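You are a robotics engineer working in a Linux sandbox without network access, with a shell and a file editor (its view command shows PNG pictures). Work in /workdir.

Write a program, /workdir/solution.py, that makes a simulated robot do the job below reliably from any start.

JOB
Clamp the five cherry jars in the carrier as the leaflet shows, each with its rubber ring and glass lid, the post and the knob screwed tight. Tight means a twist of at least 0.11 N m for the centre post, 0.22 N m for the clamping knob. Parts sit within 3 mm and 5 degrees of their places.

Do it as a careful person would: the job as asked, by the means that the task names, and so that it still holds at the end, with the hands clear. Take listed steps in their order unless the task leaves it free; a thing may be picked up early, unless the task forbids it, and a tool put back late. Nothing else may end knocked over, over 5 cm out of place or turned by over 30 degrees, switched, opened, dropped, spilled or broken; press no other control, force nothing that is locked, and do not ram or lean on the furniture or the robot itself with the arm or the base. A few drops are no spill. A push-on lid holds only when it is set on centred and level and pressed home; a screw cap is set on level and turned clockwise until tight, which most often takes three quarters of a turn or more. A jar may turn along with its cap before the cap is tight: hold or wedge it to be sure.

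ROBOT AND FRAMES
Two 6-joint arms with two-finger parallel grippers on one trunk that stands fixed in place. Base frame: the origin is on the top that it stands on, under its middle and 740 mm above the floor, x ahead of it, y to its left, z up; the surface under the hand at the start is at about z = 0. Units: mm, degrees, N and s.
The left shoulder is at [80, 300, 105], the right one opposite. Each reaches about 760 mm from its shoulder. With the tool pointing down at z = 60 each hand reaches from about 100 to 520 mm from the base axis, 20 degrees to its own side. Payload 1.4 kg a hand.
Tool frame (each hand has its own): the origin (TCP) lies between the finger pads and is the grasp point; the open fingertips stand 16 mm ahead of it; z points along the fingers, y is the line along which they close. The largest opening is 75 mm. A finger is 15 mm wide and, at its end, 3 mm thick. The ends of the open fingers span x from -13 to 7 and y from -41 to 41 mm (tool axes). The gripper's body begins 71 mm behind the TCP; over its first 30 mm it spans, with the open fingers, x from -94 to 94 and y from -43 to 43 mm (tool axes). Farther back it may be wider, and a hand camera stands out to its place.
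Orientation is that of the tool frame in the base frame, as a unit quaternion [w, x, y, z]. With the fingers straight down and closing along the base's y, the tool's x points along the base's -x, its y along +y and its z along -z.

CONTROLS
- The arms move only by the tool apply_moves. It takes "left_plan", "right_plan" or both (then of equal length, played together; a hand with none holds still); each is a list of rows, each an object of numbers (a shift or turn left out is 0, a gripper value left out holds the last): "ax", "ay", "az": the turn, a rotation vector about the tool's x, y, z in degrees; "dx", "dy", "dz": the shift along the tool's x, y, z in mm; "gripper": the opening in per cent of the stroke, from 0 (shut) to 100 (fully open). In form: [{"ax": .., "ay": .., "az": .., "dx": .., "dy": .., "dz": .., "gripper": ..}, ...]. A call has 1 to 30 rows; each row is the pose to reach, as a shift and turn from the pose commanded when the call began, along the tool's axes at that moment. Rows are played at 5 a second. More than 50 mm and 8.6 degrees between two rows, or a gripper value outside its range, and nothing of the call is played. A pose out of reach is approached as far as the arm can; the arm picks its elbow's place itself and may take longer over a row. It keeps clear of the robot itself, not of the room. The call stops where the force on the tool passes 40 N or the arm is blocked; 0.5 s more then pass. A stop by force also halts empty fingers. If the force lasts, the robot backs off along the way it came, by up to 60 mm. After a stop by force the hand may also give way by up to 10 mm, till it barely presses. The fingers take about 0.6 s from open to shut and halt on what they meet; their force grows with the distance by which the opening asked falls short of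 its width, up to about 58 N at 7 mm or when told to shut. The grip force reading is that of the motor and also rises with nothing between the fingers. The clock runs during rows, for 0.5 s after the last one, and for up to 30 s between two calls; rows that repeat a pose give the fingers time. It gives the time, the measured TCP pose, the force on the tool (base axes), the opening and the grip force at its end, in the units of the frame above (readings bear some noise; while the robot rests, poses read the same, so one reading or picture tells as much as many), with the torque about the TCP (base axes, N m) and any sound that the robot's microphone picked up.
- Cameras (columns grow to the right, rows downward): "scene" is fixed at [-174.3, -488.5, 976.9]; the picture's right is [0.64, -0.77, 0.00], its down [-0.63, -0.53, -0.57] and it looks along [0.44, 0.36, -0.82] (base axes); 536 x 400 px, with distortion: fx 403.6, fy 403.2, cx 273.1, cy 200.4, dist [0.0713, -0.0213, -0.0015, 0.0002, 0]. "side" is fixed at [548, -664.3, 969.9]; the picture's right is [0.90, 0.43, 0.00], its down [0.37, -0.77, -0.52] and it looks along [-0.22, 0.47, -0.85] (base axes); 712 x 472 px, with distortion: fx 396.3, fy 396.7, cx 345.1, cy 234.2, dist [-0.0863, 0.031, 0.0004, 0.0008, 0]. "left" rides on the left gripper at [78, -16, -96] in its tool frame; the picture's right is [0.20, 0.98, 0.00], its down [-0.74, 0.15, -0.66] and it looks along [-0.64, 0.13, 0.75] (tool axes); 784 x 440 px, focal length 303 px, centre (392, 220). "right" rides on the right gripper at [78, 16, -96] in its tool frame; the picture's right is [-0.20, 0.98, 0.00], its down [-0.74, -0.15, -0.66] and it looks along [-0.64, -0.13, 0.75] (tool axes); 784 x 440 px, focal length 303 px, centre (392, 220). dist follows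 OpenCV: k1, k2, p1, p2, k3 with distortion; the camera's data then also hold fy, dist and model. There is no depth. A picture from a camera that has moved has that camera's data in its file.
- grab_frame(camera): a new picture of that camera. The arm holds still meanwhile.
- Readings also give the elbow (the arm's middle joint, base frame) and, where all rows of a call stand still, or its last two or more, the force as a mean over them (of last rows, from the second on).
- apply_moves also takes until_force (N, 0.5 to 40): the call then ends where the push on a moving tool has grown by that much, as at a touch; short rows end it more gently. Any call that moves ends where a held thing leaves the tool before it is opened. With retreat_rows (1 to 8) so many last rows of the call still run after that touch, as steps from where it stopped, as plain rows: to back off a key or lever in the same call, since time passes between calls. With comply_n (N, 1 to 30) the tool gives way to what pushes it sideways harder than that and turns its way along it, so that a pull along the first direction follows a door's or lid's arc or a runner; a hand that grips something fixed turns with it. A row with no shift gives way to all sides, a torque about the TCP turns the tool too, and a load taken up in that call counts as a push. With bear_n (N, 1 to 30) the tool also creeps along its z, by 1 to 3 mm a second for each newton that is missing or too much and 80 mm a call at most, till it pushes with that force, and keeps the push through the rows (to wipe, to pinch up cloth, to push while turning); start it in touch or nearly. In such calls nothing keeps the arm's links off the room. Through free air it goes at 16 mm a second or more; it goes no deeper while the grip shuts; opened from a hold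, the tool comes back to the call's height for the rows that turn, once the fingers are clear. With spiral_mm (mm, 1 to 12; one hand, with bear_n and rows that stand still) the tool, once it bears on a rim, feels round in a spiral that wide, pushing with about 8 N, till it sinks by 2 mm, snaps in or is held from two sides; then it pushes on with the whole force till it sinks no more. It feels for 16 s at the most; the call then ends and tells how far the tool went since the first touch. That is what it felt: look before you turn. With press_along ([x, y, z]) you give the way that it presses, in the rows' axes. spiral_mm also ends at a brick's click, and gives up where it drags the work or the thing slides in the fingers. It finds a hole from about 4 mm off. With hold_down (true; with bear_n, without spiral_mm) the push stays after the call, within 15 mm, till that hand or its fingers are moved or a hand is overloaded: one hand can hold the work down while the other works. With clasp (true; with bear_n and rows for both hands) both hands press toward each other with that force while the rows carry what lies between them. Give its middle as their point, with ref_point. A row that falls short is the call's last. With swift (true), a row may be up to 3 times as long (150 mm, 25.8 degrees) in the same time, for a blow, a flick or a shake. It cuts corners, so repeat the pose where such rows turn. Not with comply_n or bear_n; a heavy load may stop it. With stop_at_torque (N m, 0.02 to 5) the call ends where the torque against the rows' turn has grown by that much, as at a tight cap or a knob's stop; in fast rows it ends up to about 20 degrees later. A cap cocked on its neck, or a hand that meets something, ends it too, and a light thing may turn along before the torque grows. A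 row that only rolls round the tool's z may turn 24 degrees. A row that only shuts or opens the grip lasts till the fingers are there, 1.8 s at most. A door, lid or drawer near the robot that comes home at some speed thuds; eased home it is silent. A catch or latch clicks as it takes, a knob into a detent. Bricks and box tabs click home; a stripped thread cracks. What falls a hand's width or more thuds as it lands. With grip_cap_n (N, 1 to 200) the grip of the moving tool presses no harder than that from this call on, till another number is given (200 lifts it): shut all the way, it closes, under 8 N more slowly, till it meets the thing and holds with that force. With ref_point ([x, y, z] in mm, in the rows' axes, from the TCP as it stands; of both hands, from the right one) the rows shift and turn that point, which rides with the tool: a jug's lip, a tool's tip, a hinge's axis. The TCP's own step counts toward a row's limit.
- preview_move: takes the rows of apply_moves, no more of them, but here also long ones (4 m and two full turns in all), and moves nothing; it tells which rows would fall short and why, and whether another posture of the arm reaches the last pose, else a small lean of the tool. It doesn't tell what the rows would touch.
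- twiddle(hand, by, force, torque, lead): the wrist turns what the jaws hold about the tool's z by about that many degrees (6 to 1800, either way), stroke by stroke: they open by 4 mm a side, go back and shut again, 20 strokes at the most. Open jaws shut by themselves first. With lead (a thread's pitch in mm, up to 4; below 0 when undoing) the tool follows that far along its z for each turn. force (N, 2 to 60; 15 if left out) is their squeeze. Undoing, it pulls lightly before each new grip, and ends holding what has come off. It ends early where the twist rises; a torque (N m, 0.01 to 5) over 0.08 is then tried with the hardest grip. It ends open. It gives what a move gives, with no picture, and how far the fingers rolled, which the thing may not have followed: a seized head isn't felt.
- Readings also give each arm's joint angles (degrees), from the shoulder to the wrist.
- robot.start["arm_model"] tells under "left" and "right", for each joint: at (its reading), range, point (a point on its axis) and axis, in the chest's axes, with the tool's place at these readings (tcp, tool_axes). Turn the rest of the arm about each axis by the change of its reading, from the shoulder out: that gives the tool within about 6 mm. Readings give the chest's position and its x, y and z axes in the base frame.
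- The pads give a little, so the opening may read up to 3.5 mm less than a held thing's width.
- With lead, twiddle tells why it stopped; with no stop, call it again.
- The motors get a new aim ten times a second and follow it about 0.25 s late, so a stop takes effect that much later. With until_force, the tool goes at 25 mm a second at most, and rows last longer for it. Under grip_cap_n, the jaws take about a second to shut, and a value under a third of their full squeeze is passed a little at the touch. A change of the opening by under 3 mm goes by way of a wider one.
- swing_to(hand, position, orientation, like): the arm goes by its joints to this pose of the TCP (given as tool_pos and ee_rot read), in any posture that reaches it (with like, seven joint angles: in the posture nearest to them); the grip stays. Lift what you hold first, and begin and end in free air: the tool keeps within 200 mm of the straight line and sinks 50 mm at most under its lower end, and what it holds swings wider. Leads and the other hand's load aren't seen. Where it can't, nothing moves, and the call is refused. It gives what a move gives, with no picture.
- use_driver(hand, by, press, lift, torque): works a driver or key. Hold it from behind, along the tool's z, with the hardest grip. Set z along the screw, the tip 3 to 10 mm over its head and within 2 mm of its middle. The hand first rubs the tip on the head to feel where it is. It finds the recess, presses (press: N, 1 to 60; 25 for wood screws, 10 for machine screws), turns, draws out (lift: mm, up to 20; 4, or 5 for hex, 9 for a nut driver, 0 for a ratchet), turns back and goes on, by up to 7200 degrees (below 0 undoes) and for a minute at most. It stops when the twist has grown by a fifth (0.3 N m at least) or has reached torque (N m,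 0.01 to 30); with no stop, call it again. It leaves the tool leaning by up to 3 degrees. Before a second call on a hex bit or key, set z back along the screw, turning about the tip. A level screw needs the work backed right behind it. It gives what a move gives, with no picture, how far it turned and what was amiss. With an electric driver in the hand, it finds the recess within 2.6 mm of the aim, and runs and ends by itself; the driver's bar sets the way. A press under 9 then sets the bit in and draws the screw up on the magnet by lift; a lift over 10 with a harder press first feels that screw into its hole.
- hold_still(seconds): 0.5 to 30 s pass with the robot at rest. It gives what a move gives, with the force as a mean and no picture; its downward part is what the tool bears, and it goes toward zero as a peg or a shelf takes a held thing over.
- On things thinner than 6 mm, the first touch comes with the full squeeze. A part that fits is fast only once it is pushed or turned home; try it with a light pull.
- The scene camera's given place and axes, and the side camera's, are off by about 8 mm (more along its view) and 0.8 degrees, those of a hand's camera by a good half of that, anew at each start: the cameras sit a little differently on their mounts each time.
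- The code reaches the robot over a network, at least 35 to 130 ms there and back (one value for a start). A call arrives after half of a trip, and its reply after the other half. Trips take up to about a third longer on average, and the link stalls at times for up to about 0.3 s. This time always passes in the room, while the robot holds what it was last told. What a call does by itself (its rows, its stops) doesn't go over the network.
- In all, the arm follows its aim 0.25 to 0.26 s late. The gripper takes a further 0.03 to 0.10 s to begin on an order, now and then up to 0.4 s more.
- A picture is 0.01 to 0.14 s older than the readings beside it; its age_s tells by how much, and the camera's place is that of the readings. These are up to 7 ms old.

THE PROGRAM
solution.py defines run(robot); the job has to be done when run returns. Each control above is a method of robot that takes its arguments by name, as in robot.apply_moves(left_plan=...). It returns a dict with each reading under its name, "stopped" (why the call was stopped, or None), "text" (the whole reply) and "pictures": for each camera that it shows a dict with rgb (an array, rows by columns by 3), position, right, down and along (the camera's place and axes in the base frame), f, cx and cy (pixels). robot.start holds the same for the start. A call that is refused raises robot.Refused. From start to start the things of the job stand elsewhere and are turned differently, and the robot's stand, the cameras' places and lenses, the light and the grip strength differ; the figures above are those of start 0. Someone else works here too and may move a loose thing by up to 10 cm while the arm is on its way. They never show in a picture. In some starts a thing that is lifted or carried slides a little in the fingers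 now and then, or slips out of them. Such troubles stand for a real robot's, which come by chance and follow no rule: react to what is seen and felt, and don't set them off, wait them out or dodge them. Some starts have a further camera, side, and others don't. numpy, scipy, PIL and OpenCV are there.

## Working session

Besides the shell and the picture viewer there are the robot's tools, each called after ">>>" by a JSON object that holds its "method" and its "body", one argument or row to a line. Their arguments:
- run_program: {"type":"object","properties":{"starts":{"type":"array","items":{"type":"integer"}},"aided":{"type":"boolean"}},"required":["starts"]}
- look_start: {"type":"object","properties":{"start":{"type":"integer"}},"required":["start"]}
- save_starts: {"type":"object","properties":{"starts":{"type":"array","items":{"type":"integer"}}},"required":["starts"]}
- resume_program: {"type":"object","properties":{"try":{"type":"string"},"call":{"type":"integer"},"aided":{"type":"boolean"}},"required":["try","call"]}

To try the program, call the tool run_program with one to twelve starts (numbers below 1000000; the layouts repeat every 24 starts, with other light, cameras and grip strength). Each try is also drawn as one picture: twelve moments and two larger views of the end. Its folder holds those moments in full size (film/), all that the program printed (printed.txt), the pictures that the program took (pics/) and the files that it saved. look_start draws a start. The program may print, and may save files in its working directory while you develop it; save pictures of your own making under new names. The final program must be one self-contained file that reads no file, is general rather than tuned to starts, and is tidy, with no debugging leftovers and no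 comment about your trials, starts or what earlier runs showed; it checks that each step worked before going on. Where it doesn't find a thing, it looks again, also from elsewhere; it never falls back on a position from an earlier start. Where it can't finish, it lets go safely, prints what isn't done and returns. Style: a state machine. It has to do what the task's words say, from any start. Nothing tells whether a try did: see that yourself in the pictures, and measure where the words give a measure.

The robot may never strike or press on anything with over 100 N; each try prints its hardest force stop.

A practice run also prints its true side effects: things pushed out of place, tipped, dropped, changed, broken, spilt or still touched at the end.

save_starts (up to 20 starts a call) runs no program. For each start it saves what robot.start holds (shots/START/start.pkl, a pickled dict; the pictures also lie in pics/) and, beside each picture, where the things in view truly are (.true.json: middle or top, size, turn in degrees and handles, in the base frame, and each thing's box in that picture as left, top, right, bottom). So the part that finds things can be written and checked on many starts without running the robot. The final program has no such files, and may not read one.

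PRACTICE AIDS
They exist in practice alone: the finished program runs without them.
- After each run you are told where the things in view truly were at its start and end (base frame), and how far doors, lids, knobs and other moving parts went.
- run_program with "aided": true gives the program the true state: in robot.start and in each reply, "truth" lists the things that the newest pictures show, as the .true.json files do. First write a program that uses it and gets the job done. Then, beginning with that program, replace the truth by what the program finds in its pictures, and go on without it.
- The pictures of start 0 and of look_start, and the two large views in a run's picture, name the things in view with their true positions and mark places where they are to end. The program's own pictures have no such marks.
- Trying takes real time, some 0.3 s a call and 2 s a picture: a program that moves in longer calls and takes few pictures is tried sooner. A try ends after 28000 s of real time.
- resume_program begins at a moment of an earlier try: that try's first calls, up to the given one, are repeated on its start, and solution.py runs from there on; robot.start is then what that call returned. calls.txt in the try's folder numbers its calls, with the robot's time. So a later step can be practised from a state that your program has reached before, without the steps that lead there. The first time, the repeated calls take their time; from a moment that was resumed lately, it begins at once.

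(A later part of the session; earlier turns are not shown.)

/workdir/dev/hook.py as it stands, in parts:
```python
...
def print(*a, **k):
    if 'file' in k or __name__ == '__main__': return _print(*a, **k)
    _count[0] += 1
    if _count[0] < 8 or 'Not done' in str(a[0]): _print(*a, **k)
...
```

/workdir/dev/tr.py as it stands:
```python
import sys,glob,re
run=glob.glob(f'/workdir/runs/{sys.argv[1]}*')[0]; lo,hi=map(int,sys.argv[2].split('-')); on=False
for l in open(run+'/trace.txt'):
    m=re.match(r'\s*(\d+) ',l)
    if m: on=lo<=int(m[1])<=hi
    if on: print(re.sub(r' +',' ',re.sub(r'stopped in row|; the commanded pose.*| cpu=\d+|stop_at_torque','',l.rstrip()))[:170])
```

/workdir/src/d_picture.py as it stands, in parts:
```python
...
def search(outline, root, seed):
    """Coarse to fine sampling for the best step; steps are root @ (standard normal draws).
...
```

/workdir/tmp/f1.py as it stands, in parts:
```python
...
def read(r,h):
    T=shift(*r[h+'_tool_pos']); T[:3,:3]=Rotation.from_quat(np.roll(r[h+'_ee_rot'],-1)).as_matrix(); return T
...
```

```bash
cd /workdir && cat tmp/t1.py; cat > tmp/u3.py <<'E'
import glob,re,sys,collections
for kind in ('post','knob','star','washer','jar','lid'):
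    out=[]
    for f in sorted(glob.glob('runs/02[5-9]*/trace.txt')+glob.glob('runs/03*/trace.txt')):
        cur=None; n=0; tot=0
        for l in open(f):
            m=re.match(r'(\d+) ([A-Z]+) (\w*)',l)
            if m:
                cur=(m[2],m[3])
                if cur==('RELEASE',kind): out.append((tot+1)//2); tot=0
            elif cur==('SEAT',kind) and 'LOOK' in l: tot+=1
    print(kind,sorted(collections.Counter(out).items()))
E
python tmp/u3.py; python dev/tr.py 031_start205 60-150 | grep -v "3r rel" | cut -c1-150 | head -90
```

```text
import glob,re,sys
kind=sys.argv[1]
for f in sorted(glob.glob('runs/02[3-9]_*/trace.txt')+glob.glob('runs/03*/trace.txt')):
    L=open(f).read().split('\n')
    for i,l in enumerate(L):
        if re.match(r'\d+ RELEASE '+kind,l):
            lo=next(j for j in range(i,0,-1) if 'SEAT' in L[j] or 'HOOK' in L[j])
            pecks=sum('LOOK' in x for x in L[lo:i])//2+1
            look=L[i-1]; mv=L[i-2]
            g=lambda x:re.search(r'rel(\[.*?\]) tilt (\S+)',x).groups()
            F=lambda x:re.search(r'F\[\S+ \S+ (\S+)\]',x).group(1)
            prevF=[F(x) for x in L[lo:i] if ' F[' in x][-2:]
            off=next((x for x in L[i:i+12] if x.startswith('OFFSET')),'')
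            zs=[]
            for x in L[i+5:]:
                if re.match(r'\d+ (APPROACH|FINISH|RECOVER)',x): break
                m=re.search(r'LOOK (\w+).* z (\S+)',x)
                if m: zs.append(m.group(2)+('' if m.group(1)=='seen' else '?'))
            print(f[5:-10].replace('_start',':'),'p%d'%pecks,*g(look),'F',*prevF,'| rel',g(L[i+1])[0],'|',off[7:32],'|',' '.join(zs[:9]),len(zs))
post [(1, 32), (2, 3), (3, 3), (4, 3), (5, 1), (6, 1), (7, 1), (8, 1), (13, 1)]
knob [(1, 32), (2, 2), (4, 1), (13, 1)]
star [(1, 39)]
washer [(1, 28), (2, 4), (3, 1)]
jar [(1, 250), (2, 8), (7, 1), (14, 1)]
lid [(1, 204), (2, 8), (3, 1)]
 60 5r rel[1.5 0.3 33.1] tilt 0.4 yaw -29 F[1 1 -1] Tz -0.01 gap 17.8/53
 61 LOOK seen rel[2.4 0.3 32.8] tilt 0.3 yaw -29 rcllwkp inhand[-2.3 -0.5 2.7 -0.4 2.7 0.3]
 62 6r rel[-2.9 -0.7 15.3] tilt 0.5 yaw -29 F[1 1 -0] Tz 0.00 gap 17.8/53
 63 LOOK seen rel[-2.5 -0.4 15.5] tilt 0.4 yaw -29 rclwkp inhand[-2.3 -0.5 2.7 -0.4 2.7 0.3]
63 SEAT post t=123
 64 4r rel[-0.6 -0.5 12.7] tilt 0.3 yaw -29 F[0 -0 -0] Tz 0.01 gap 17.8/53
 66 4r rel[-1.0 -2.2 5.6] tilt 0.6 yaw -29 F[1 -1 -2] Tz 0.00 gap 17.8/53
 67 LOOK seen STRAYED-carrier rel[-1.4 -3.8 5.5] tilt 0.5 yaw -29 rclkp inhand[-2.3 -0.5 2.7 -0.4 2.7 0.3]
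 68 4r rel[0.1 -5.0 12.2] tilt 0.5 yaw -29 F[-0 0 -3] Tz -0.04 gap 17.8/53
 69 LOOK seen rel[0.9 -4.9 12.1] tilt 0.5 yaw -28 rclwkp inhand[-2.3 -0.5 2.6 -0.4 2.8 0.3]
 70 4r rel[0.2 1.6 11.4] tilt 0.5 yaw -28 F[0 0 -1] Tz -0.01 gap 17.8/53
 72 4r rel[-1.4 1.2 7.5] tilt 0.1 yaw -29 F[-4 2 13] Tz 0.00 gap 17.8/53
 73 LOOK seen rel[-0.7 1.3 8.2] tilt 0.1 yaw -28 rclwkp inhand[-2.3 -0.5 2.6 -0.5 2.8 0.2]
 74 4r rel[0.6 0.5 11.6] tilt 0.1 yaw -28 F[0 -0 -3] Tz 0.00 gap 17.8/53
 75 LOOK seen rel[0.1 0.7 11.1] tilt 0.1 yaw -28 rclwkp inhand[-2.3 -0.5 2.6 -0.6 2.9 0.1]
 77 4r rel[-2.5 -1.0 7.8] tilt 0.1 yaw -29 F[-2 3 8] Tz -0.02 gap 17.8/53
 78 LOOK seen rel[-2.0 -1.0 8.2] tilt 0.1 yaw -29 rclkp inhand[-2.3 -0.5 2.6 -0.6 2.9 0.1]
 79 4r rel[-1.3 -2.4 13.0] tilt 0.2 yaw -29 F[-0 -0 -3] Tz -0.05 gap 17.8/53
 80 LOOK seen rel[-1.7 -2.4 12.4] tilt 0.2 yaw -29 rclwkp inhand[-2.3 -0.5 2.6 -0.6 2.9 0.1]
 83 4r rel[-0.6 0.1 7.6] tilt 0.1 yaw -29 F[-4 3 10] Tz 0.03 gap 17.8/53
 84 LOOK seen rel[0.4 0.3 8.2] tilt 0.1 yaw -29 rclwkp inhand[-2.3 -0.4 2.5 -0.6 2.9 0.1]
 85 4r rel[2.3 -0.8 11.8] tilt 0.3 yaw -28 F[-0 -1 -3] Tz -0.01 gap 17.8/53
 86 LOOK seen rel[1.7 -0.7 11.4] tilt 0.2 yaw -29 rclwkp inhand[-2.3 -0.4 2.5 -0.6 3.0 0.0]
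 89 4r rel[-3.1 0.4 6.7] tilt 0.6 yaw -29 F[-4 3 14] Tz 0.02 gap 17.8/53
 90 LOOK seen STRAYED-post rel[0.7 6.9 7.6] tilt 4.3 yaw -28 rclkp inhand[-0.7 -0.3 2.2 -1.2 7.6 -0.2]
 91 4r rel[1.8 6.2 11.2] tilt 4.3 yaw -28 F[-2 -1 -4] Tz 0.02 gap 17.8/53
 92 LOOK seen rel[0.9 6.8 9.6] tilt 4.3 yaw -28 rclwkp inhand[-0.7 -0.3 2.2 -1.3 7.5 -0.3]
 93 9r rel[-0.0 1.5 11.1] tilt 0.5 yaw -29 F[-1 -1 -2] Tz 0.02 gap 17.8/53
 95 4r rel[-1.4 -1.2 7.4] tilt 0.5 yaw -29 F[-2 1 9] Tz 0.00 gap 17.8/53
 96 LOOK seen rel[-1.2 -1.2 7.7] tilt 0.3 yaw -29 rclkp inhand[-0.7 -0.3 2.2 -1.2 7.6 -0.2]
 97 4r rel[0.6 -2.5 12.4] tilt 0.5 yaw -29 F[1 -0 -2] Tz 0.03 gap 17.8/53
 98 LOOK seen rel[0.2 -2.1 12.0] tilt 0.4 yaw -29 rclkp inhand[-0.7 -0.3 2.2 -1.3 7.6 -0.3]
TROUBLE the post does not go on
98 RECOVER post t=166
 99 5r rel[-0.8 -2.9 33.5] tilt 0.6 yaw -29 F[-0 -1 -4] Tz -0.01 gap 17.8/53
 100 LOOK seen rel[-0.4 -2.8 33.4] tilt 0.5 yaw -29 cllwkp inhand[-0.7 -0.3 2.2 -1.2 7.6 -0.3]
100 CARRY post t=169
 101 LOOK seen rel[-0.4 -2.8 33.4] tilt 0.5 yaw -29 cllwkp inhand[-0.7 -0.3 2.2 -1.1 7.7 -0.2]
 103 LOOK seen rel[-1.2 -0.7 34.3] tilt 0.4 yaw -29 cllwkp inhand[-0.7 -0.3 2.2 -1.1 7.7 -0.1]
 104 6r rel[0.0 -0.5 17.0] tilt 0.3 yaw -29 F[-0 0 -1] Tz -0.06 gap 17.8/53
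 105 LOOK seen rel[0.9 -0.1 17.3] tilt 0.3 yaw -29 rclwkp inhand[-0.7 -0.3 2.2 -1.1 7.7 -0.1]
105 SEAT post t=174
 106 4r rel[0.1 1.1 10.4] tilt 0.3 yaw -29 F[-1 -1 -1] Tz 0.02 gap 17.8/53
 107 4r rel[-0.6 -0.5 4.6] tilt 0.3 yaw -29 F[-1 1 5] Tz 0.06 gap 17.8/53
 108 LOOK seen STRAYED-carrier rel[-0.8 -2.2 4.6] tilt 0.3 yaw -28 rclkp inhand[-0.7 -0.3 2.2 -1.1 7.7 -0.2]
108 RELEASE post t=178
 109 2r rel[-0.5 -2.4 4.0] tilt 0.4 yaw -28 F[0 1 2] Tz 0.02 gap 28.5/0
 110 5r rel[0.0 0.0 4.0] tilt 0.0 yaw -28 F[-0 -1 -0] Tz 0.01 gap 28.5/0
110 CHECK post t=181
 111 LOOK seen rel[-0.0 0.0 5.7] tilt 0.1 yaw -19 clkp
OFFSET True [0.0 5.7 0.1 0.0]
111 CHOOSE t=181
111 STRADDLE post t=181
 112 30r hand[10.7 -31.7 84.6] yaw 47 z 12.0 carrier[254.7 -275.8 64.4] F[-1 -0 -1] Tz -0.05 gap 42.5/0
 113 24r hand[-1.4 -2.9 38.1] yaw 76 z 12.0 carrier[254.7 -275.8 64.4] F[0 -0 1] Tz -0.01 gap 42.5/0
 114 LOOK seen hand[-2.0 -2.8 37.9] yaw 76 z 12.0 carrier[254.7 -275.9 64.5] rrjjckP
 115 7r hand[-0.4 -0.4 3.4] yaw 76 z 12.0 carrier[254.7 -275.9 64.5] F[1 -0 1] Tz 0.06 gap 42.5/0
 116 LOOK seen hand[-1.0 -1.0 3.0] yaw 76 z 12.0 carrier[254.7 -275.9 64.5] jckP
116 TIGHTEN post right pitch 0 79..-115 t=198
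 117 3r hand[0.6 0.1 0.2] yaw 76 z 12.0 carrier[254.7 -275.9 64.5] F[-1 0 0] Tz 0.01 gap 42.5/0
 118 2r hand[0.5 0.7 -0.0] yaw 76 z 12.0 carrier[254.7 -275.9 64.5] F[-2 -1 -0] Tz -0.03 gap 17.8/38
 119 29r hand[-0.8 0.9 -0.7] yaw -115 z 12.0 carrier[254.7 -275.9 64.5] F[-1 -3 4] Tz 0.02 gap 17.8/38 
 120 2r hand[-0.2 1.2 -1.2] yaw -115 z 12.0 carrier[254.7 -275.9 64.5] F[-0 -0 -1] Tz 0.02 gap 28.9/0
 121 LOOK seen hand[-0.1 -0.2 -0.7] yaw -115 z 11.1 carrier[254.8 -276.0 64.5] cllwksP
 122 28r hand[0.9 -1.4 0.5] yaw 66 z 11.1 carrier[254.8 -276.0 64.5] F[1 0 0] Tz -0.01 gap 28.9/0
 123 3r hand[-0.1 -0.4 -0.3] yaw 66 z 11.1 carrier[254.8 -276.0 64.5] F[-2 -0 0] Tz -0.02 gap 28.9/0
 124 2r hand[0.2 -0.3 -0.4] yaw 66 z 11.1 carrier[254.8 -276.0 64.5] F[0 -0 0] Tz -0.02 gap 17.8/38
 125 28r hand[-0.3 1.3 -1.2] yaw -114 z 11.1 carrier[254.8 -276.0 64.5] F[0 -1 1] Tz 0.04 gap 17.8/38 
 126 2r hand[-0.2 0.8 -1.1] yaw -115 z 11.1 carrier[254.8 -276.0 64.5] F[0 -1 0] Tz 0.06 gap 28.9/0
 127 LOOK seen hand[0.1 0.2 -0.5] yaw -115 z 10.5 carrier[254.7 -275.9 64.4] cllwksP
 128 28r hand[0.8 -1.3 -0.7] yaw 65 z 10.5 carrier[254.7 -275.9 64.4] F[1 0 1] Tz -0.04 gap 28.9/0
 129 3r hand[-0.1 0.2 -0.1] yaw 66 z 10.5 carrier[254.7 -275.9 64.4] F[0 0 0] Tz 0.02 gap 28.9/0
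 130 2r hand[0.3 -0.5 0.3] yaw 66 z 10.5 carrier[254.7 -275.9 64.4] F[3 0 1] Tz -0.02 gap 17.8/38
 131 28r hand[-0.2 1.6 -1.0] yaw -115 z 10.5 carrier[254.7 -275.9 64.4] F[0 -3 4] Tz 0.01 gap 17.8/37 
 132 2r hand[-0.2 0.7 -0.9] yaw -115 z 10.5 carrier[254.7 -275.9 64.4] F[1 -0 2] Tz 0.02 gap 28.9/0
 133 LOOK seen hand[0.3 0.3 -0.3] yaw -115 z 9.8 carrier[254.7 -275.9 64.4] cllwksP
 134 28r hand[-1.0 0.4 -0.9] yaw 65 z 9.8 carrier[254.7 -275.9 64.4] F[2 0 1] Tz 0.00 gap 28.9/0
 135 3r hand[0.2 -0.2 -0.1] yaw 66 z 9.8 carrier[254.7 -275.9 64.4] F[1 -0 1] Tz -0.01 gap 28.9/0
 136 2r hand[-0.0 -0.8 0.3] yaw 66 z 9.8 carrier[254.7 -275.9 64.4] F[-2 -1 -0] Tz -0.02 gap 17.8/37
 137 28r hand[0.7 1.0 -0.9] yaw -114 z 9.8 carrier[254.7 -275.9 64.4] F[2 0 4] Tz 0.05 gap 17.8/37 
 138 2r hand[1.0 0.7 -1.1] yaw -115 z 9.8 carrier[254.7 -275.9 64.4] F[-1 -0 1] Tz 0.03 gap 28.9/0
 139 LOOK seen hand[0.7 0.6 -0.3] yaw -115 z 9.0 carrier[254.7 -276.1 64.5] cllwksP
 140 28r hand[-0.1 -0.2 -0.4] yaw 66 z 9.0 carrier[254.7 -276.1 64.5] F[1 0 0] Tz -0.01 gap 28.9/0
 141 3r hand[-0.2 -0.7 0.5] yaw 66 z 9.0 carrier[254.7 -276.1 64.5] F[0 0 -1] Tz -0.04 gap 28.9/0
 142 2r hand[0.2 -0.2 0.4] yaw 67 z 9.0 carrier[254.7 -276.1 64.5] F[1 -0 -1] Tz 0.01 gap 17.8/37
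 143 28r hand[0.3 1.2 -0.7] yaw -115 z 9.0 carrier[254.7 -276.1 64.5] F[1 -1 3] Tz 0.04 gap 17.8/38 
 144 2r hand[-0.1 0.8 -1.0] yaw -115 z 9.0 carrier[254.7 -276.1 64.5] F[0 -0 1] Tz 0.04 gap 28.9/0
 145 LOOK seen hand[0.0 0.9 -0.4] yaw -115 z 8.4 carrier[254.7 -276.1 64.5] cllwksP
 146 28r hand[1.0 -0.5 -0.3] yaw 65 z 8.4 carrier[254.7 -276.1 64.5] F[2 0 1] Tz -0.03 gap 28.9/0
 147 3r hand[0.1 -0.4 -0.2] yaw 66 z 8.4 carrier[254.7 -276.1 64.5] F[1 1 -0] Tz -0.03 gap 28.9/0
```

```bash
cd /workdir && grep -n -B14 -A10 "TROUBLE a pose is out" runs/031_start206/trace.txt | cut -c1-170; grep -n -B14 -A8 "TROUBLE the fingers missed" runs/031_start206/trace.txt | cut -c1-170 | head -150
```

```text
1-0 SURVEY   t=0 cpu=0
2-44 CHOOSE   t=76 cpu=19
3-44 APPROACH post right at [427 -807 7] pitch 52 -> [275 -305 6] t=76 cpu=20
4-  45 11r hand[-8.2 28.7 127.1 -2.1 -3.6 -13.4] F[-4 5 -3] Tz -0.04 gap 42.9/0  
5-  46 LOOK UNSEEN hand[-8.2 28.7 127.1 -2.1 -3.6 -13.4]  
6-  47 8r hand[4.5 -1.3 44.9 -0.7 -0.5 0.1] F[-2 3 -1] Tz -0.07 gap 42.9/0  
7-  48 LOOK seen hand[9.4 -0.8 44.4 -0.5 -1.0 -10.4] p 
8-48 GRASP post  t=101 cpu=21
9-  49 10r hand[-1.1 -1.0 8.6 0.1 0.2 -0.2] F[-3 4 -1] Tz -0.02 gap 42.9/0  
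10-  50 LOOK seen STRAYED-post hand[-3.2 0.2 9.7 0.1 0.3 -17.6] sp 
11:TROUBLE a pose is out of reach
12-50 RECOVER post  t=104 cpu=21
13-  51 2r rel[-299.6 -432.1 0.0] tilt 0.2 yaw -24 F[2 -2 1] Tz 0.00 gap 52.9/0  
14-  52 7r rel[-299.6 -432.1 0.0] tilt 0.2 yaw -24 F[0 1 -1] Tz -0.02 gap 52.9/0  
15-  53 LOOK seen rel[-299.7 -431.9 0.1] tilt 0.2 yaw -24 p 
16-53 CHOOSE   t=108 cpu=21
17-53 APPROACH post right at [427 -808 7] pitch 52 -> [275 -305 6] t=108 cpu=23
18-  54 LOOK seen hand[-4.0 0.4 47.9 -3.9 -4.5 33.6] p 
19-  55 15r hand[-0.4 0.8 41.2 -0.1 -0.5 0.2] F[1 0 -1] Tz 0.04 gap 42.9/0  
20-  56 LOOK seen hand[-2.8 -0.5 40.7 -0.1 -0.4 -0.1] p 
21-56 GRASP post  t=113 cpu=23
541-  465 20r rel[-13.8 247.9 0.1] tilt 0.1 yaw -136 F[2 -0 1] Tz 0.05 gap 15.5/0  
542-465 APPROACH ring right at [231 -60 0] pitch 0 -> [337 -328 74] t=855 cpu=175
543-  466 14r hand[65.7 -44.8 84.5 4.5 -7.3 0.6] F[-0 -1 1] Tz 0.01 gap 19.2/0  
544-  467 LOOK UNSEEN hand[65.2 -44.6 85.0 4.4 -7.3 0.8] RRRJJJclP 
545-  468 5r hand[0.7 -2.5 39.4 0.0 -0.1 -0.2] F[-0 -0 2] Tz 0.01 gap 19.2/0  
546-  469 LOOK seen hand[0.6 -2.6 39.7 -0.0 -0.0 -0.5] rc 
547-469 GRASP ring  t=861 cpu=176
548-  470 6r hand[-0.1 1.3 9.9 -0.1 0.0 -0.4] F[0 0 0] Tz -0.01 gap 19.2/0  
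549-  471 LOOK seen hand[0.6 0.6 10.1 -0.1 -0.0 -0.6] rc 
550-  472 4r hand[0.6 -0.1 1.5 -0.2 0.1 -0.1] F[0 -0 8] Tz -0.07 gap 19.2/0  
551-  473 LOOK seen hand[0.4 0.2 1.9 -0.1 0.0 -0.2] r 
552-  474 3r hand[0.1 0.4 1.5 -0.1 0.0 -0.2] F[2 -1 13] Tz -0.02 gap 19.2/0  
553-  475 3r hand[-0.4 0.4 1.3 0.2 -0.0 0.2] F[2 -3 20] Tz 0.00 gap 19.2/0  
554-  476 2r hand[-2.2 -1.1 1.3 0.2 0.1 0.5] F[3 -4 21] Tz 0.01 gap 12.6/7  
555:TROUBLE the fingers missed the ring
556-476 RECOVER ring  t=874 cpu=177
557-  477 2r rel[-193.2 213.9 -73.4] tilt 0.2 yaw -153 F[2 -2 20] Tz -0.02 gap 22.6/0  
558-  478 7r rel[-193.2 213.9 -73.4] tilt 0.2 yaw -153 F[1 -1 -0] Tz -0.02 gap 22.6/0  
559-  479 LOOK seen rel[-193.2 213.9 -73.4] tilt 0.2 yaw -153 rc 
560-479 CHOOSE   t=877 cpu=177
561-479 APPROACH ring right at [230 -60 0] pitch 0 -> [337 -328 74] t=877 cpu=179
562-  480 LOOK seen hand[0.4 0.9 39.2 0.6 0.2 0.4] rc 
563-  481 3r hand[0.2 -0.1 41.7 -0.1 -0.0 0.3] F[-0 -1 -0] Tz 0.01 gap 19.6/0  
564-  482 LOOK seen hand[0.3 -0.1 41.6 -0.0 0.0 0.2] rcl 
565-482 GRASP ring  t=881 cpu=180
566-  483 6r hand[-1.1 0.1 10.8 -0.0 -0.0 0.3] F[-0 -1 2] Tz -0.01 gap 19.6/0  
567-  484 LOOK seen hand[-1.3 -0.2 11.4 -0.1 -0.0 0.2] rc 
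568-  485 4r hand[-0.5 0.7 1.5 -0.2 0.0 -0.2] F[-2 -2 8] Tz 0.00 gap 19.6/0  
569-  486 LOOK seen hand[-0.4 0.5 1.9 -0.2 0.0 -0.1] r 
570-  487 3r hand[-0.3 0.3 1.6 0.0 0.4 -0.1] F[0 -2 14] Tz 0.00 gap 19.6/0  
571-  488 3r hand[-0.4 0.2 1.3 0.4 0.1 -0.1] F[2 1 19] Tz 0.03 gap 19.6/0  
572-  489 2r hand[-1.9 -1.5 1.2 0.3 0.4 0.1] F[0 -3 17] Tz -0.03 gap 12.6/6  
573:TROUBLE the fingers missed the ring
574-489 RECOVER ring  t=894 cpu=181
575-  490 2r rel[-193.2 213.8 -73.4] tilt 0.2 yaw -153 F[-1 -2 18] Tz 0.01 gap 21.5/0  
576-  491 7r rel[-193.2 213.8 -73.4] tilt 0.2 yaw -153 F[-0 0 -1] Tz -0.01 gap 22.6/0  
577-  492 LOOK seen rel[-193.2 213.8 -73.4] tilt 0.2 yaw -153 rc 
578-492 CHOOSE   t=897 cpu=181
579-492 APPROACH ring right at [230 -60 0] pitch 0 -> [337 -328 74] t=897 cpu=183
580-  493 LOOK seen hand[0.2 -0.1 39.4 0.1 -0.1 0.2] rc 
581-  494 3r hand[0.2 0.0 39.8 -0.1 -0.0 -0.2] F[-1 -0 -1] Tz 0.03 gap 19.6/0  
582-  495 LOOK seen hand[0.5 -0.2 39.8 -0.1 -0.1 -0.2] rc 
583-495 GRASP ring  t=900 cpu=184
584-  496 6r hand[0.5 -0.3 12.4 0.0 -0.2 -0.3] F[-1 -0 0] Tz 0.00 gap 19.6/0  
585-  497 LOOK seen hand[0.4 -0.3 12.8 -0.0 -0.2 -0.2] rc 
586-  498 4r hand[-0.1 0.2 1.5 0.2 -0.1 -0.2] F[2 -0 10] Tz 0.04 gap 19.2/0  
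587-  499 LOOK seen hand[0.2 -0.1 1.9 0.2 -0.1 -0.2] r 
588-  500 3r hand[-0.2 -0.1 1.6 0.2 -0.1 0.1] F[3 -1 15] Tz -0.01 gap 19.6/0  
589-  501 3r hand[-0.3 0.1 1.2 -0.1 0.2 0.1] F[2 -5 20] Tz -0.07 gap 19.6/0  
590-  502 2r hand[-0.7 -0.1 1.3 0.0 0.1 0.3] F[2 -3 21] Tz -0.03 gap 15.2/8  
591:TROUBLE the fingers missed the ring
592-502 RECOVER ring  t=913 cpu=185
593-  503 2r rel[-193.2 213.8 -73.4] tilt 0.2 yaw -153 F[2 -5 20] Tz -0.11 gap 25.2/0  
594-  504 7r rel[-193.2 213.8 -73.4] tilt 0.2 yaw -153 F[1 -0 -1] Tz 0.03 gap 25.2/0  
595-  505 LOOK seen rel[-193.2 213.8 -73.4] tilt 0.2 yaw -153 rc 
596-505 CHOOSE   t=916 cpu=185
597-505 APPROACH ring right at [231 -60 0] pitch 0 -> [337 -328 74] t=916 cpu=187
598-  506 LOOK seen hand[0.4 1.4 38.9 -0.3 0.2 0.2] rc 
599-  507 3r hand[0.6 0.2 41.0 -0.1 0.1 -0.1] F[1 2 0] Tz 0.01 gap 19.2/0  
600-  508 LOOK seen hand[0.2 0.7 41.1 -0.1 0.1 0.0] rcl 
601-508 GRASP ring  t=920 cpu=188
602-  509 6r hand[-1.3 -1.5 11.1 -0.0 -0.1 -0.1] F[0 -0 1] Tz 0.02 gap 19.2/0  
603-  510 LOOK seen hand[-1.9 -1.6 11.5 -0.0 -0.2 -0.0] rc 
604-  511 4r hand[-0.1 -0.3 1.4 -0.0 0.1 -0.2] F[0 -1 9] Tz -0.01 gap 19.2/1  
605-  512 LOOK seen hand[0.0 -0.2 1.9 0.0 0.0 -0.1] r 
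606-  513 3r hand[-0.4 0.1 1.8 0.1 0.1 0.0] F[0 -1 12] Tz 0.04 gap 19.2/0  
607-  514 3r hand[-0.5 -0.1 1.3 0.3 0.5 0.2] F[1 -2 19] Tz -0.01 gap 19.2/0  
608-  515 2r hand[-1.0 -0.2 1.3 0.3 0.4 0.1] F[2 -3 19] Tz -0.04 gap 16.3/6  
609:TROUBLE the fingers missed the ring
610-515 RECOVER ring  t=933 cpu=189
611-  516 2r rel[-193.2 213.8 -73.4] tilt 0.2 yaw -153 F[4 -2 20] Tz 0.03 gap 26.3/0  
612-  517 7r rel[-193.2 213.8 -73.4] tilt 0.2 yaw -153 F[0 -0 -1] Tz 0.06 gap 26.3/0  
613-  518 LOOK seen rel[-193.2 213.8 -73.4] tilt 0.2 yaw -153 rc 
614-518 CHOOSE   t=936 cpu=189
615-518 APPROACH ring right at [230 -60 0] pitch 0 -> [337 -328 74] t=936 cpu=191
616-  519 LOOK seen hand[0.8 1.6 39.4 0.1 -0.0 0.2] rc 
617-  520 3r hand[0.5 -0.2 41.6 -0.0 -0.1 0.0] F[-1 -0 -1] Tz 0.00 gap 19.2/0  
618-  521 LOOK seen hand[0.3 0.0 41.5 -0.0 -0.1 0.1] rcl 
619-521 GRASP ring  t=940 cpu=192
620-  522 6r hand[-0.6 0.2 10.3 -0.3 0.2 -0.2] F[0 1 0] Tz 0.02 gap 19.2/0  
621-  523 LOOK seen hand[-0.5 -0.3 10.6 -0.3 0.1 -0.2] rc 
622-  524 4r hand[0.6 -0.2 1.4 -0.0 -0.2 -0.2] F[-0 0 10] Tz 0.01 gap 19.2/0  
623-  525 LOOK seen hand[0.2 0.2 1.9 0.0 -0.2 -0.2] r 
624-  526 3r hand[-0.3 0.4 1.4 0.6 0.2 -0.1] F[2 -1 16] Tz 0.03 gap 19.2/0  
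625-  527 3r hand[-0.5 0.4 1.1 0.4 0.1 0.0] F[3 -2 19] Tz 0.00 gap 19.2/0  
626-  528 2r hand[-0.4 0.7 1.0 0.2 0.5 0.0] F[3 -2 20] Tz -0.04 gap 8.9/7  
627:TROUBLE the fingers missed the ring
628-528 RECOVER ring  t=953 cpu=193
629-  529 2r rel[-193.2 213.8 -73.4] tilt 0.2 yaw -153 F[3 -2 19] Tz 0.02 gap 18.9/0  
630-  530 7r rel[-193.2 213.8 -73.4] tilt 0.2 yaw -153 F[1 0 -1] Tz 0.02 gap 18.9/0  
631-  531 LOOK seen rel[-193.2 213.8 -73.4] tilt 0.2 yaw -153 rc 
632-531 CHOOSE   t=956 cpu=193
633-531 APPROACH ring right at [231 -60 0] pitch 0 -> [337 -328 74] t=956 cpu=195
634-  532 LOOK seen hand[1.4 0.4 38.8 -0.2 0.3 -0.1] rc 
635-  533 3r hand[0.7 -0.2 40.2 -0.1 -0.1 0.2] F[2 1 1] Tz 0.01 gap 18.9/0  
```

```bash
cd /workdir && cat > tmp/u4.py <<'E'
import glob,re,sys,collections
for f in sorted(glob.glob('runs/02[3-9]*/trace.txt')+glob.glob('runs/03*/trace.txt')):
    L=open(f).read().split('\n')
    for i,l in enumerate(L):
        m=re.match(r'\d+ APPROACH (\w+) \w+ at \[(\S+) (\S+) (\S+)\] pitch (\d+)',l)
        if m: last=m
        m=re.match(r'\d+ GRASP (\w+)',l)
        if m:
            rows=[]
            for x in L[i+1:]:
                if re.match(r'\d+ [A-Z]',x): break
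                g=re.search(r'hand\[\S+ \S+ (\S+) .*F\[\S+ \S+ (\S+)\].*gap (\S+)',x)
                if g: rows.append(g.groups())
            fz=max([float(r[1]) for r in rows] or [0])
            if (m[1]=='ring' and float(last[4])<8) or fz>7: print(f[5:-10],l.split()[0],m[1],'z',last[4],'p',last[5],' '.join(f'{a}:{b}N' for a,b,c in rows),rows[-1][2] if rows else '', 'MISS' if 'RECOVER' in x else '')
E
python tmp/u4.py
```

```text
025_start50 302 ring z 16 p 16 11.0:1N 1.7:5N 1.1:8N 1.0:8N 4.4/12 
025_start50 353 ring z 0 p 0 9.6:1N 0.7:3N 0.6:3N 4.8/13 
025_start50 378 ring z 16 p 24 10.7:2N 1.6:8N 1.6:9N 1.2:10N 1.3:10N 3.7/14 
025_start50 404 ring z 16 p 24 11.5:1N 1.0:4N 1.3:7N 1.0:10N 1.0:5N 3.7/13 
025_start53 397 ring z 0 p 8 10.0:-0N 1.4:7N 1.5:7N 1.2:12N 1.1:11N 5.3/12 
025_start53 424 ring z 16 p 8 10.4:0N 0.8:7N 0.9:8N 0.8:5N 4.6/14 
025_start53 475 ring z 0 p 0 7.5:-0N 2.2:1N 1.5:6N 1.2:8N 1.2:7N 4.6/13 
025_start53 527 ring z 0 p 0 10.0:1N 1.6:4N 1.5:9N 1.4:11N 1.0:9N 4.0/11 
025_start59 297 ring z 16 p 0 11.7:0N 0.8:8N 1.1:6N 0.9:9N 0.7:11N 5.9/6 
025_start59 323 ring z 16 p 0 10.3:1N 0.9:4N 1.2:7N 0.8:10N 0.7:6N 5.5/12 
025_start59 400 ring z 16 p 0 9.2:1N 1.3:6N 1.3:6N 1.0:7N 1.1:9N 5.2/7 
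025_start60 359 ring z 16 p 8 9.3:1N 1.1:5N 1.0:9N 0.5:8N 4.5/12 
025_start64 328 ring z 16 p 0 10.6:-1N 1.2:6N 1.1:4N 0.8:8N 1.2:7N 4.8/14 
025_start65 410 ring z 79 p 16 9.1:1N 3.8:8N 6.8:20N 2.0:24N 2.5:26N 0.0/31 MISS
025_start67 391 ring z 16 p 0 10.7:0N 0.7:7N 0.6:8N 0.5:8N 5.2/11 
025_start69 302 ring z 16 p 0 11.9:1N 0.9:5N 0.9:9N 0.9:3N 5.8/7 
025_start69 326 ring z 79 p 8 10.1:-0N 2.0:6N 1.8:14N 1.2:17N 0.3:13N 4.1/13 
025_start69 351 ring z 16 p 0 13.2:1N 0.9:6N 0.9:7N 0.8:8N 4.9/14 
025_start70 279 ring z 16 p 0 10.3:0N 1.8:8N 1.7:7N 1.2:11N 1.0:12N 5.8/8 
025_start70 305 ring z 16 p 0 11.4:1N 1.6:7N 1.6:10N 1.0:12N 1.2:13N 5.0/14 
025_start70 331 ring z 16 p 0 10.3:-0N 2.2:2N 1.6:10N 1.1:13N 1.1:9N 5.0/13 
025_start70 357 ring z 16 p 8 11.0:1N 1.6:6N 1.6:9N 1.0:8N 0.8:11N 4.3/14 
025_start70 383 ring z 16 p 10 10.8:-1N 1.3:3N 1.4:2N 0.9:8N 1.8:6N 5.4/14 
026_start73 391 ring z 16 p 0 8.6:0N 1.3:3N 1.3:4N 0.8:9N 0.8:7N 5.0/8 
026_start73 471 ring z 16 p 0 11.2:-0N 1.3:6N 1.2:6N 1.3:8N 5.0/13 
026_start73 822 washer z 17 p 60 11.2:-1N 6.5:14N 5.3:26N 2.0:30N 1.6:28N 0.0/43 MISS
026_start73 916 washer z 2 p 75 15.9:11N 11.0:13N 33.5/0 MISS
026_start74 379 ring z 0 p 0 10.7:1N 1.1:4N 1.1:5N 4.9/14 
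026_start74 430 ring z 16 p 24 14.6:0N 1.1:6N 1.1:3N 0.5:8N 0.5:4N 3.6/13 
026_start75 96 post z 15 p 52 7.4:0N 4.6:5N 4.3:8N 3.6:10N 3.1:9N 20.2/59 
026_start75 447 ring z 16 p 0 12.1:1N 1.4:6N 1.6:6N 1.3:10N 1.5:8N 5.0/14 
026_start75 473 ring z 80 p 8 10.5:1N 0.6:6N 0.6:13N 0.2:17N 1.2:15N 5.8/12 
026_start75 499 ring z 16 p 8 12.4:1N 1.4:7N 1.3:8N 1.1:10N 1.0:13N 4.0/14 
026_start75 522 ring z 0 p 0 10.3:1N 2.1:9N 2.0:11N 1.4:13N 1.4:12N 5.4/13 
026_start75 578 ring z 16 p 0 10.1:1N 1.7:5N 2.0:12N 1.2:12N 1.3:10N 5.4/13 
026_start75 604 ring z 6 p 24 10.3:2N -0.2:2N -0.5:3N 3.6/23 
026_start75 627 ring z 16 p 8 10.9:1N 1.2:9N 1.9:11N 1.6:14N 1.3:16N 4.3/14 
026_start76 289 ring z 16 p 8 10.7:2N 1.3:7N 1.3:8N 0.9:12N 1.1:9N 4.9/12 
026_start76 317 ring z 16 p 0 11.0:0N 1.6:7N 1.8:8N 1.0:11N 1.0:10N 5.0/12 
026_start76 343 ring z 16 p 8 9.4:2N 1.2:5N 1.4:10N 1.0:11N 0.9:11N 4.9/12 
026_start76 369 ring z 16 p 0 11.8:2N 1.6:8N 1.5:8N 1.2:11N 0.8:7N 5.5/12 
026_start78 544 ring z 16 p 0 11.9:1N 1.4:6N 1.2:7N 1.0:8N 1.0:10N 5.4/11 
026_start78 570 ring z 16 p 8 11.0:1N 1.3:5N 1.1:9N 1.1:7N 5.1/12 
026_start78 591 ring z 0 p 0 16.2:14N 9.3:30N 23.8:14N 19.0/0 MISS
026_start78 602 ring z -7 p 0 12.6:1N 6.1:14N 1.2:18N 1.2:20N 1.0:19N 15.0/7 MISS
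026_start78 615 ring z 0 p 0 12.5:1N 1.7:5N 1.6:8N 1.2:10N 0.9:9N 5.8/7 
026_start78 641 ring z 16 p 8 8.7:-0N 2.6:0N 1.2:7N 1.0:8N 0.9:8N 4.8/12 
026_start78 687 ring z 16 p 10 8.8:-0N 2.2:3N 2.0:4N 1.8:9N 1.7:3N 5.4/13 
026_start78 714 ring z 6 p 8 9.6:0N -0.2:0N -0.7:3N 4.1/12 
026_start78 763 ring z 0 p 0 10.9:1N 1.4:8N 1.3:11N 1.2:11N 1.2:11N 5.4/10 
026_start79 350 ring z 1 p 0 10.0:0N 1.3:2N 1.1:7N 0.9:5N 0.8:6N 5.0/13 
026_start79 441 ring z 0 p 8 9.4:1N 1.5:2N 0.6:7N 0.6:8N 4.1/13 
026_start80 304 ring z 16 p 0 10.2:1N 0.9:6N 0.9:3N 0.8:9N 0.5:6N 5.6/12 
026_start80 831 washer z 15 p 75 20.9:23N 34.0/0 MISS
026_start80 862 washer z 14 p 60 11.4:0N 3.4:10N 34.0/0 MISS
026_start81 203 post z 7 p 52 11.7:14N 7.5:14N 28.1/0 MISS
026_start82 326 ring z 0 p 0 10.6:1N 1.0:4N 0.9:4N 0.8:5N 0.8:4N 5.4/10 
026_start82 426 ring z 0 p 0 9.7:-0N 1.1:5N 1.2:7N 1.3:8N 4.4/14 
026_start85 464 ring z 16 p 0 11.3:1N 1.2:6N 1.2:6N 0.9:10N 0.9:8N 5.4/13 
026_start85 570 ring z 0 p 8 10.1:0N 1.0:5N 1.1:5N 4.2/19 
026_start85 747 star z 0 p 8 12.8:1N 1.7:5N 1.3:7N 1.1:9N 2.1:15N 26.7/35 
026_start85 918 washer z 4 p 75 12.0:8N 33.6/0 MISS
026_start87 469 ring z 0 p 0 7.6:0N 3.8:1N 0.4:4N 0.3:3N 0.4:7N 4.5/12 
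026_start88 319 ring z 16 p 0 10.0:1N 1.7:7N 1.5:8N 1.2:10N 1.6:5N 5.1/13 
026_start88 345 ring z 16 p 0 8.9:1N 1.8:6N 1.7:4N 1.2:9N 1.1:10N 4.5/13 
026_start88 542 ring z -5 p 90 10.4:-1N -0.7:0N 16.0/0 MISS
027_start101 315 ring z 16 p 8 11.6:-0N 1.7:2N 1.3:11N 0.9:10N 0.7:10N 4.8/13 
027_start101 341 ring z 16 p 0 10.3:1N 1.5:7N 1.6:10N 1.1:8N 0.9:10N 4.8/8 
027_start101 367 ring z 16 p 8 11.1:1N 1.2:7N 1.7:5N 1.0:11N 0.9:11N 4.8/13 
027_start101 419 ring z 0 p 0 11.7:0N 1.4:6N 0.9:7N 0.8:7N 4.6/11 
027_start107 284 ring z 16 p 0 11.8:1N 1.2:8N 1.0:9N 0.8:8N 5.7/12 
027_start107 309 ring z 16 p 0 11.1:1N 0.9:6N 0.8:10N 1.2:8N 4.9/12 
027_start107 334 ring z 16 p 0 10.1:1N 1.0:6N 0.9:6N 0.6:9N 0.6:7N 5.3/12 
027_start107 360 ring z 16 p 8 11.5:1N 1.1:8N 1.0:10N 1.0:8N 4.6/13 
027_start107 385 ring z 16 p 0 10.7:0N 1.1:6N 1.2:6N 0.8:8N 0.8:9N 4.6/12 
027_start107 491 lid z -0 p 0 12.2:1N -0.2:7N 0.4:8N 55.9/24 
027_start108 274 ring z 16 p 8 12.8:0N 0.8:4N 1.0:6N 0.9:9N 5.1/12 
027_start108 324 ring z 16 p 8 11.2:1N 1.1:6N 1.3:8N 1.1:8N 0.7:9N 3.8/12 
027_start108 350 ring z 16 p 8 12.1:1N 1.2:4N 1.0:6N 0.7:9N 0.9:8N 4.9/12 
027_start110 310 ring z 16 p 8 12.0:0N 1.2:3N 1.3:8N 1.0:10N 1.2:11N 4.0/18 
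027_start110 336 ring z 16 p 8 11.8:1N 1.1:8N 1.5:9N 1.0:8N 1.2:8N 4.4/14 
027_start110 362 ring z 16 p 16 12.2:2N 1.0:7N 1.3:9N 1.1:8N 1.2:8N 3.6/13 
027_start110 414 ring z 0 p 0 9.5:1N 1.2:7N 1.6:13N 1.4:17N 1.3:16N 14.4/7 MISS
027_start110 427 ring z 0 p 0 11.2:0N 1.2:8N 1.6:14N 1.2:18N 1.6:15N 4.8/12 
027_start113 316 ring z 16 p 8 9.3:0N 1.5:6N 1.8:5N 0.9:12N 0.5:12N 4.5/14 
027_start113 341 ring z 75 p 8 11.0:1N 8.1:23N 19.6/0 MISS
027_start113 350 ring z 75 p 0 10.6:4N 8.6:21N 19.2/0 MISS
027_start113 359 ring z 75 p 16 10.8:1N 8.4:19N 19.6/0 MISS
027_start113 368 ring z 74 p 8 9.9:5N 8.3:19N 19.6/0 MISS
027_start113 437 ring z 16 p 0 11.1:-0N 1.3:7N 1.5:8N 1.2:7N 1.5:9N 4.5/14 
027_start113 463 ring z 16 p 0 9.5:0N 1.3:5N 1.8:8N 1.3:10N 1.5:10N 4.9/14 
027_start114 309 ring z 16 p 8 8.3:-0N 1.4:4N 1.4:8N 1.3:7N 1.5:6N 5.3/14 
027_start114 388 ring z 16 p 16 12.4:1N 0.8:5N 1.1:11N 1.2:8N 4.6/7 
027_start114 414 ring z 16 p 8 11.8:1N 1.3:6N 0.9:7N 0.7:8N 0.9:10N 4.3/14 
027_start115 324 ring z 16 p 0 10.9:1N 1.2:8N 1.2:6N 0.8:11N 0.9:11N 5.8/8 
027_start115 350 ring z 16 p 0 9.0:0N 1.6:3N 1.1:9N 0.7:7N 0.9:9N 4.5/12 
027_start115 376 ring z 16 p 0 9.7:1N 1.4:5N 1.3:6N 0.8:9N 0.9:4N 5.0/13 
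027_start115 428 ring z 16 p 8 9.1:-1N 1.7:7N 1.4:4N 1.1:9N 1.0:4N 5.0/13 
027_start116 303 ring z 16 p 0 10.8:0N 1.6:5N 0.9:9N 0.7:6N 0.9:7N 5.6/12 
027_start116 329 ring z 16 p 0 10.1:0N 1.3:6N 1.1:8N 1.1:5N 5.0/13 
027_start116 379 ring z 16 p 0 11.4:0N 0.9:7N 1.0:6N 0.6:8N 0.6:9N 4.7/13 
027_start117 305 ring z 16 p 0 11.5:1N 0.9:8N 1.1:3N 5.9/7 
027_start117 378 ring z 16 p 0 10.3:1N 1.1:7N 1.0:5N 0.9:8N 0.8:8N 5.3/14 
027_start118 278 ring z 16 p 0 11.0:1N 1.1:6N 1.2:8N 1.0:10N 0.7:8N 5.5/12 
027_start118 329 ring z 16 p 0 10.4:0N 1.3:2N 1.2:6N 0.7:8N 0.9:4N 5.5/13 
027_start118 355 ring z 16 p 0 9.8:2N 1.3:6N 1.1:8N 1.1:5N 4.7/13 
027_start119 308 ring z 16 p 8 9.9:-1N 1.3:2N 0.9:8N 0.9:7N 4.4/14 
027_start119 357 ring z 0 p 0 10.4:1N 1.0:4N 1.1:3N 5.3/14 
027_start119 382 ring z 16 p 8 11.7:0N 1.1:8N 1.1:4N 1.2:7N 3.9/13 
027_start119 472 ring z 0 p 0 10.4:-0N 0.9:3N 1.0:5N 4.6/12 
027_start96 421 ring z 16 p 8 10.2:1N 1.2:5N 1.1:9N 0.9:8N 0.7:9N 4.3/14 
027_start96 448 ring z 16 p 8 12.3:-0N 1.0:5N 1.4:6N 0.6:10N 1.0:9N 4.3/14 
027_start96 537 lid z -0 p 10 10.5:1N 0.1:8N 0.3:4N 56.1/21 
031_start198 307 ring z 16 p 0 10.4:0N 1.5:3N 1.5:7N 1.0:10N 0.7:7N 4.3/12 
031_start198 333 ring z 16 p 8 10.6:1N 1.3:4N 1.5:4N 1.0:9N 0.7:9N 4.1/12 
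031_start198 359 ring z 16 p 8 9.5:0N 2.0:7N 1.3:10N 1.1:10N 1.0:7N 4.8/8 
031_start198 385 ring z 16 p 10 10.8:1N 2.2:5N 2.3:8N 1.6:11N 1.8:7N 5.3/12 
031_start198 436 ring z 0 p 0 12.5:0N 1.4:6N 1.7:13N 1.4:14N 1.3:14N 5.3/10 
031_start200 431 ring z 16 p 8 9.9:2N 0.6:4N 0.5:8N 0.6:5N 4.8/13 
031_start202 414 ring z 0 p 0 8.0:1N 1.0:3N 0.9:4N 0.9:3N 5.3/14 
031_start202 440 ring z 16 p 16 10.7:2N 1.1:7N 1.1:8N 1.2:6N 3.4/13 
031_start203 354 ring z 16 p 0 11.8:1N 0.6:8N 1.2:3N 6.0/6 
031_start205 428 ring z 16 p 0 10.5:2N 0.9:5N 0.7:6N 0.6:8N 5.2/13 
031_start205 503 ring z 0 p 10 10.6:1N 1.1:6N 1.3:9N 1.1:10N 1.2:9N 4.1/13 
031_start206 364 ring z 16 p 8 8.5:1N 1.3:6N 1.6:7N 1.1:6N 1.1:8N 4.1/14 
031_start206 416 ring z 16 p 24 10.8:1N 1.4:2N 1.3:4N 1.0:8N 1.0:5N 4.4/13 
031_start206 469 ring z 0 p 0 9.9:0N 1.5:8N 1.5:13N 1.3:20N 1.3:21N 12.6/7 MISS
031_start206 482 ring z 0 p 0 10.8:2N 1.5:8N 1.6:14N 1.3:19N 1.2:17N 12.6/6 MISS
031_start206 495 ring z 0 p 0 12.4:0N 1.5:10N 1.6:15N 1.2:20N 1.3:21N 15.2/8 MISS
031_start206 508 ring z 0 p 0 11.1:1N 1.4:9N 1.8:12N 1.3:19N 1.3:19N 16.3/6 MISS
031_start206 521 ring z 0 p 0 10.3:0N 1.4:10N 1.4:16N 1.1:19N 1.0:20N 8.9/7 MISS
031_start206 534 ring z 0 p 0 12.6:1N 1.6:8N 1.5:16N 1.2:17N 1.3:18N 4.8/11 
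031_start207 316 ring z 16 p 16 10.8:0N 1.2:6N 1.4:9N 1.4:10N 1.2:7N 4.5/13 
031_start207 377 ring z 16 p 8 10.6:1N 1.5:7N 1.5:8N 1.2:9N 1.2:11N 5.0/13 
031_start207 403 ring z 16 p 16 10.0:-1N 1.7:6N 1.7:4N 1.0:11N 1.1:6N 3.6/13 
031_start207 435 ring z 0 p 8 10.8:2N 1.8:9N 1.7:11N 1.3:15N 1.3:11N 4.8/12 
031_start207 461 ring z 16 p 24 10.5:-1N 1.7:4N 1.3:7N 1.0:11N 1.0:5N 3.6/13 
031_start207 487 ring z 0 p 0 9.7:0N 1.6:3N 1.2:5N 0.6:6N 0.7:4N 3.8/12 
031_start208 318 ring z 16 p 0 10.4:-0N 1.2:3N 1.2:9N 0.9:9N 1.0:10N 5.2/14 
031_start208 370 ring z 16 p 8 9.7:2N 1.4:5N 1.1:8N 1.1:8N 4.2/14 
031_start208 530 lid z -0 p 20 12.0:2N 0.5:8N 0.8:2N 55.9/21 
031_start209 352 ring z 16 p 8 10.1:1N 0.8:6N 0.8:7N 0.7:9N 0.6:10N 4.3/14 
031_start209 404 ring z 16 p 8 11.2:1N 0.7:4N 1.1:8N 0.9:6N 4.7/14 
```

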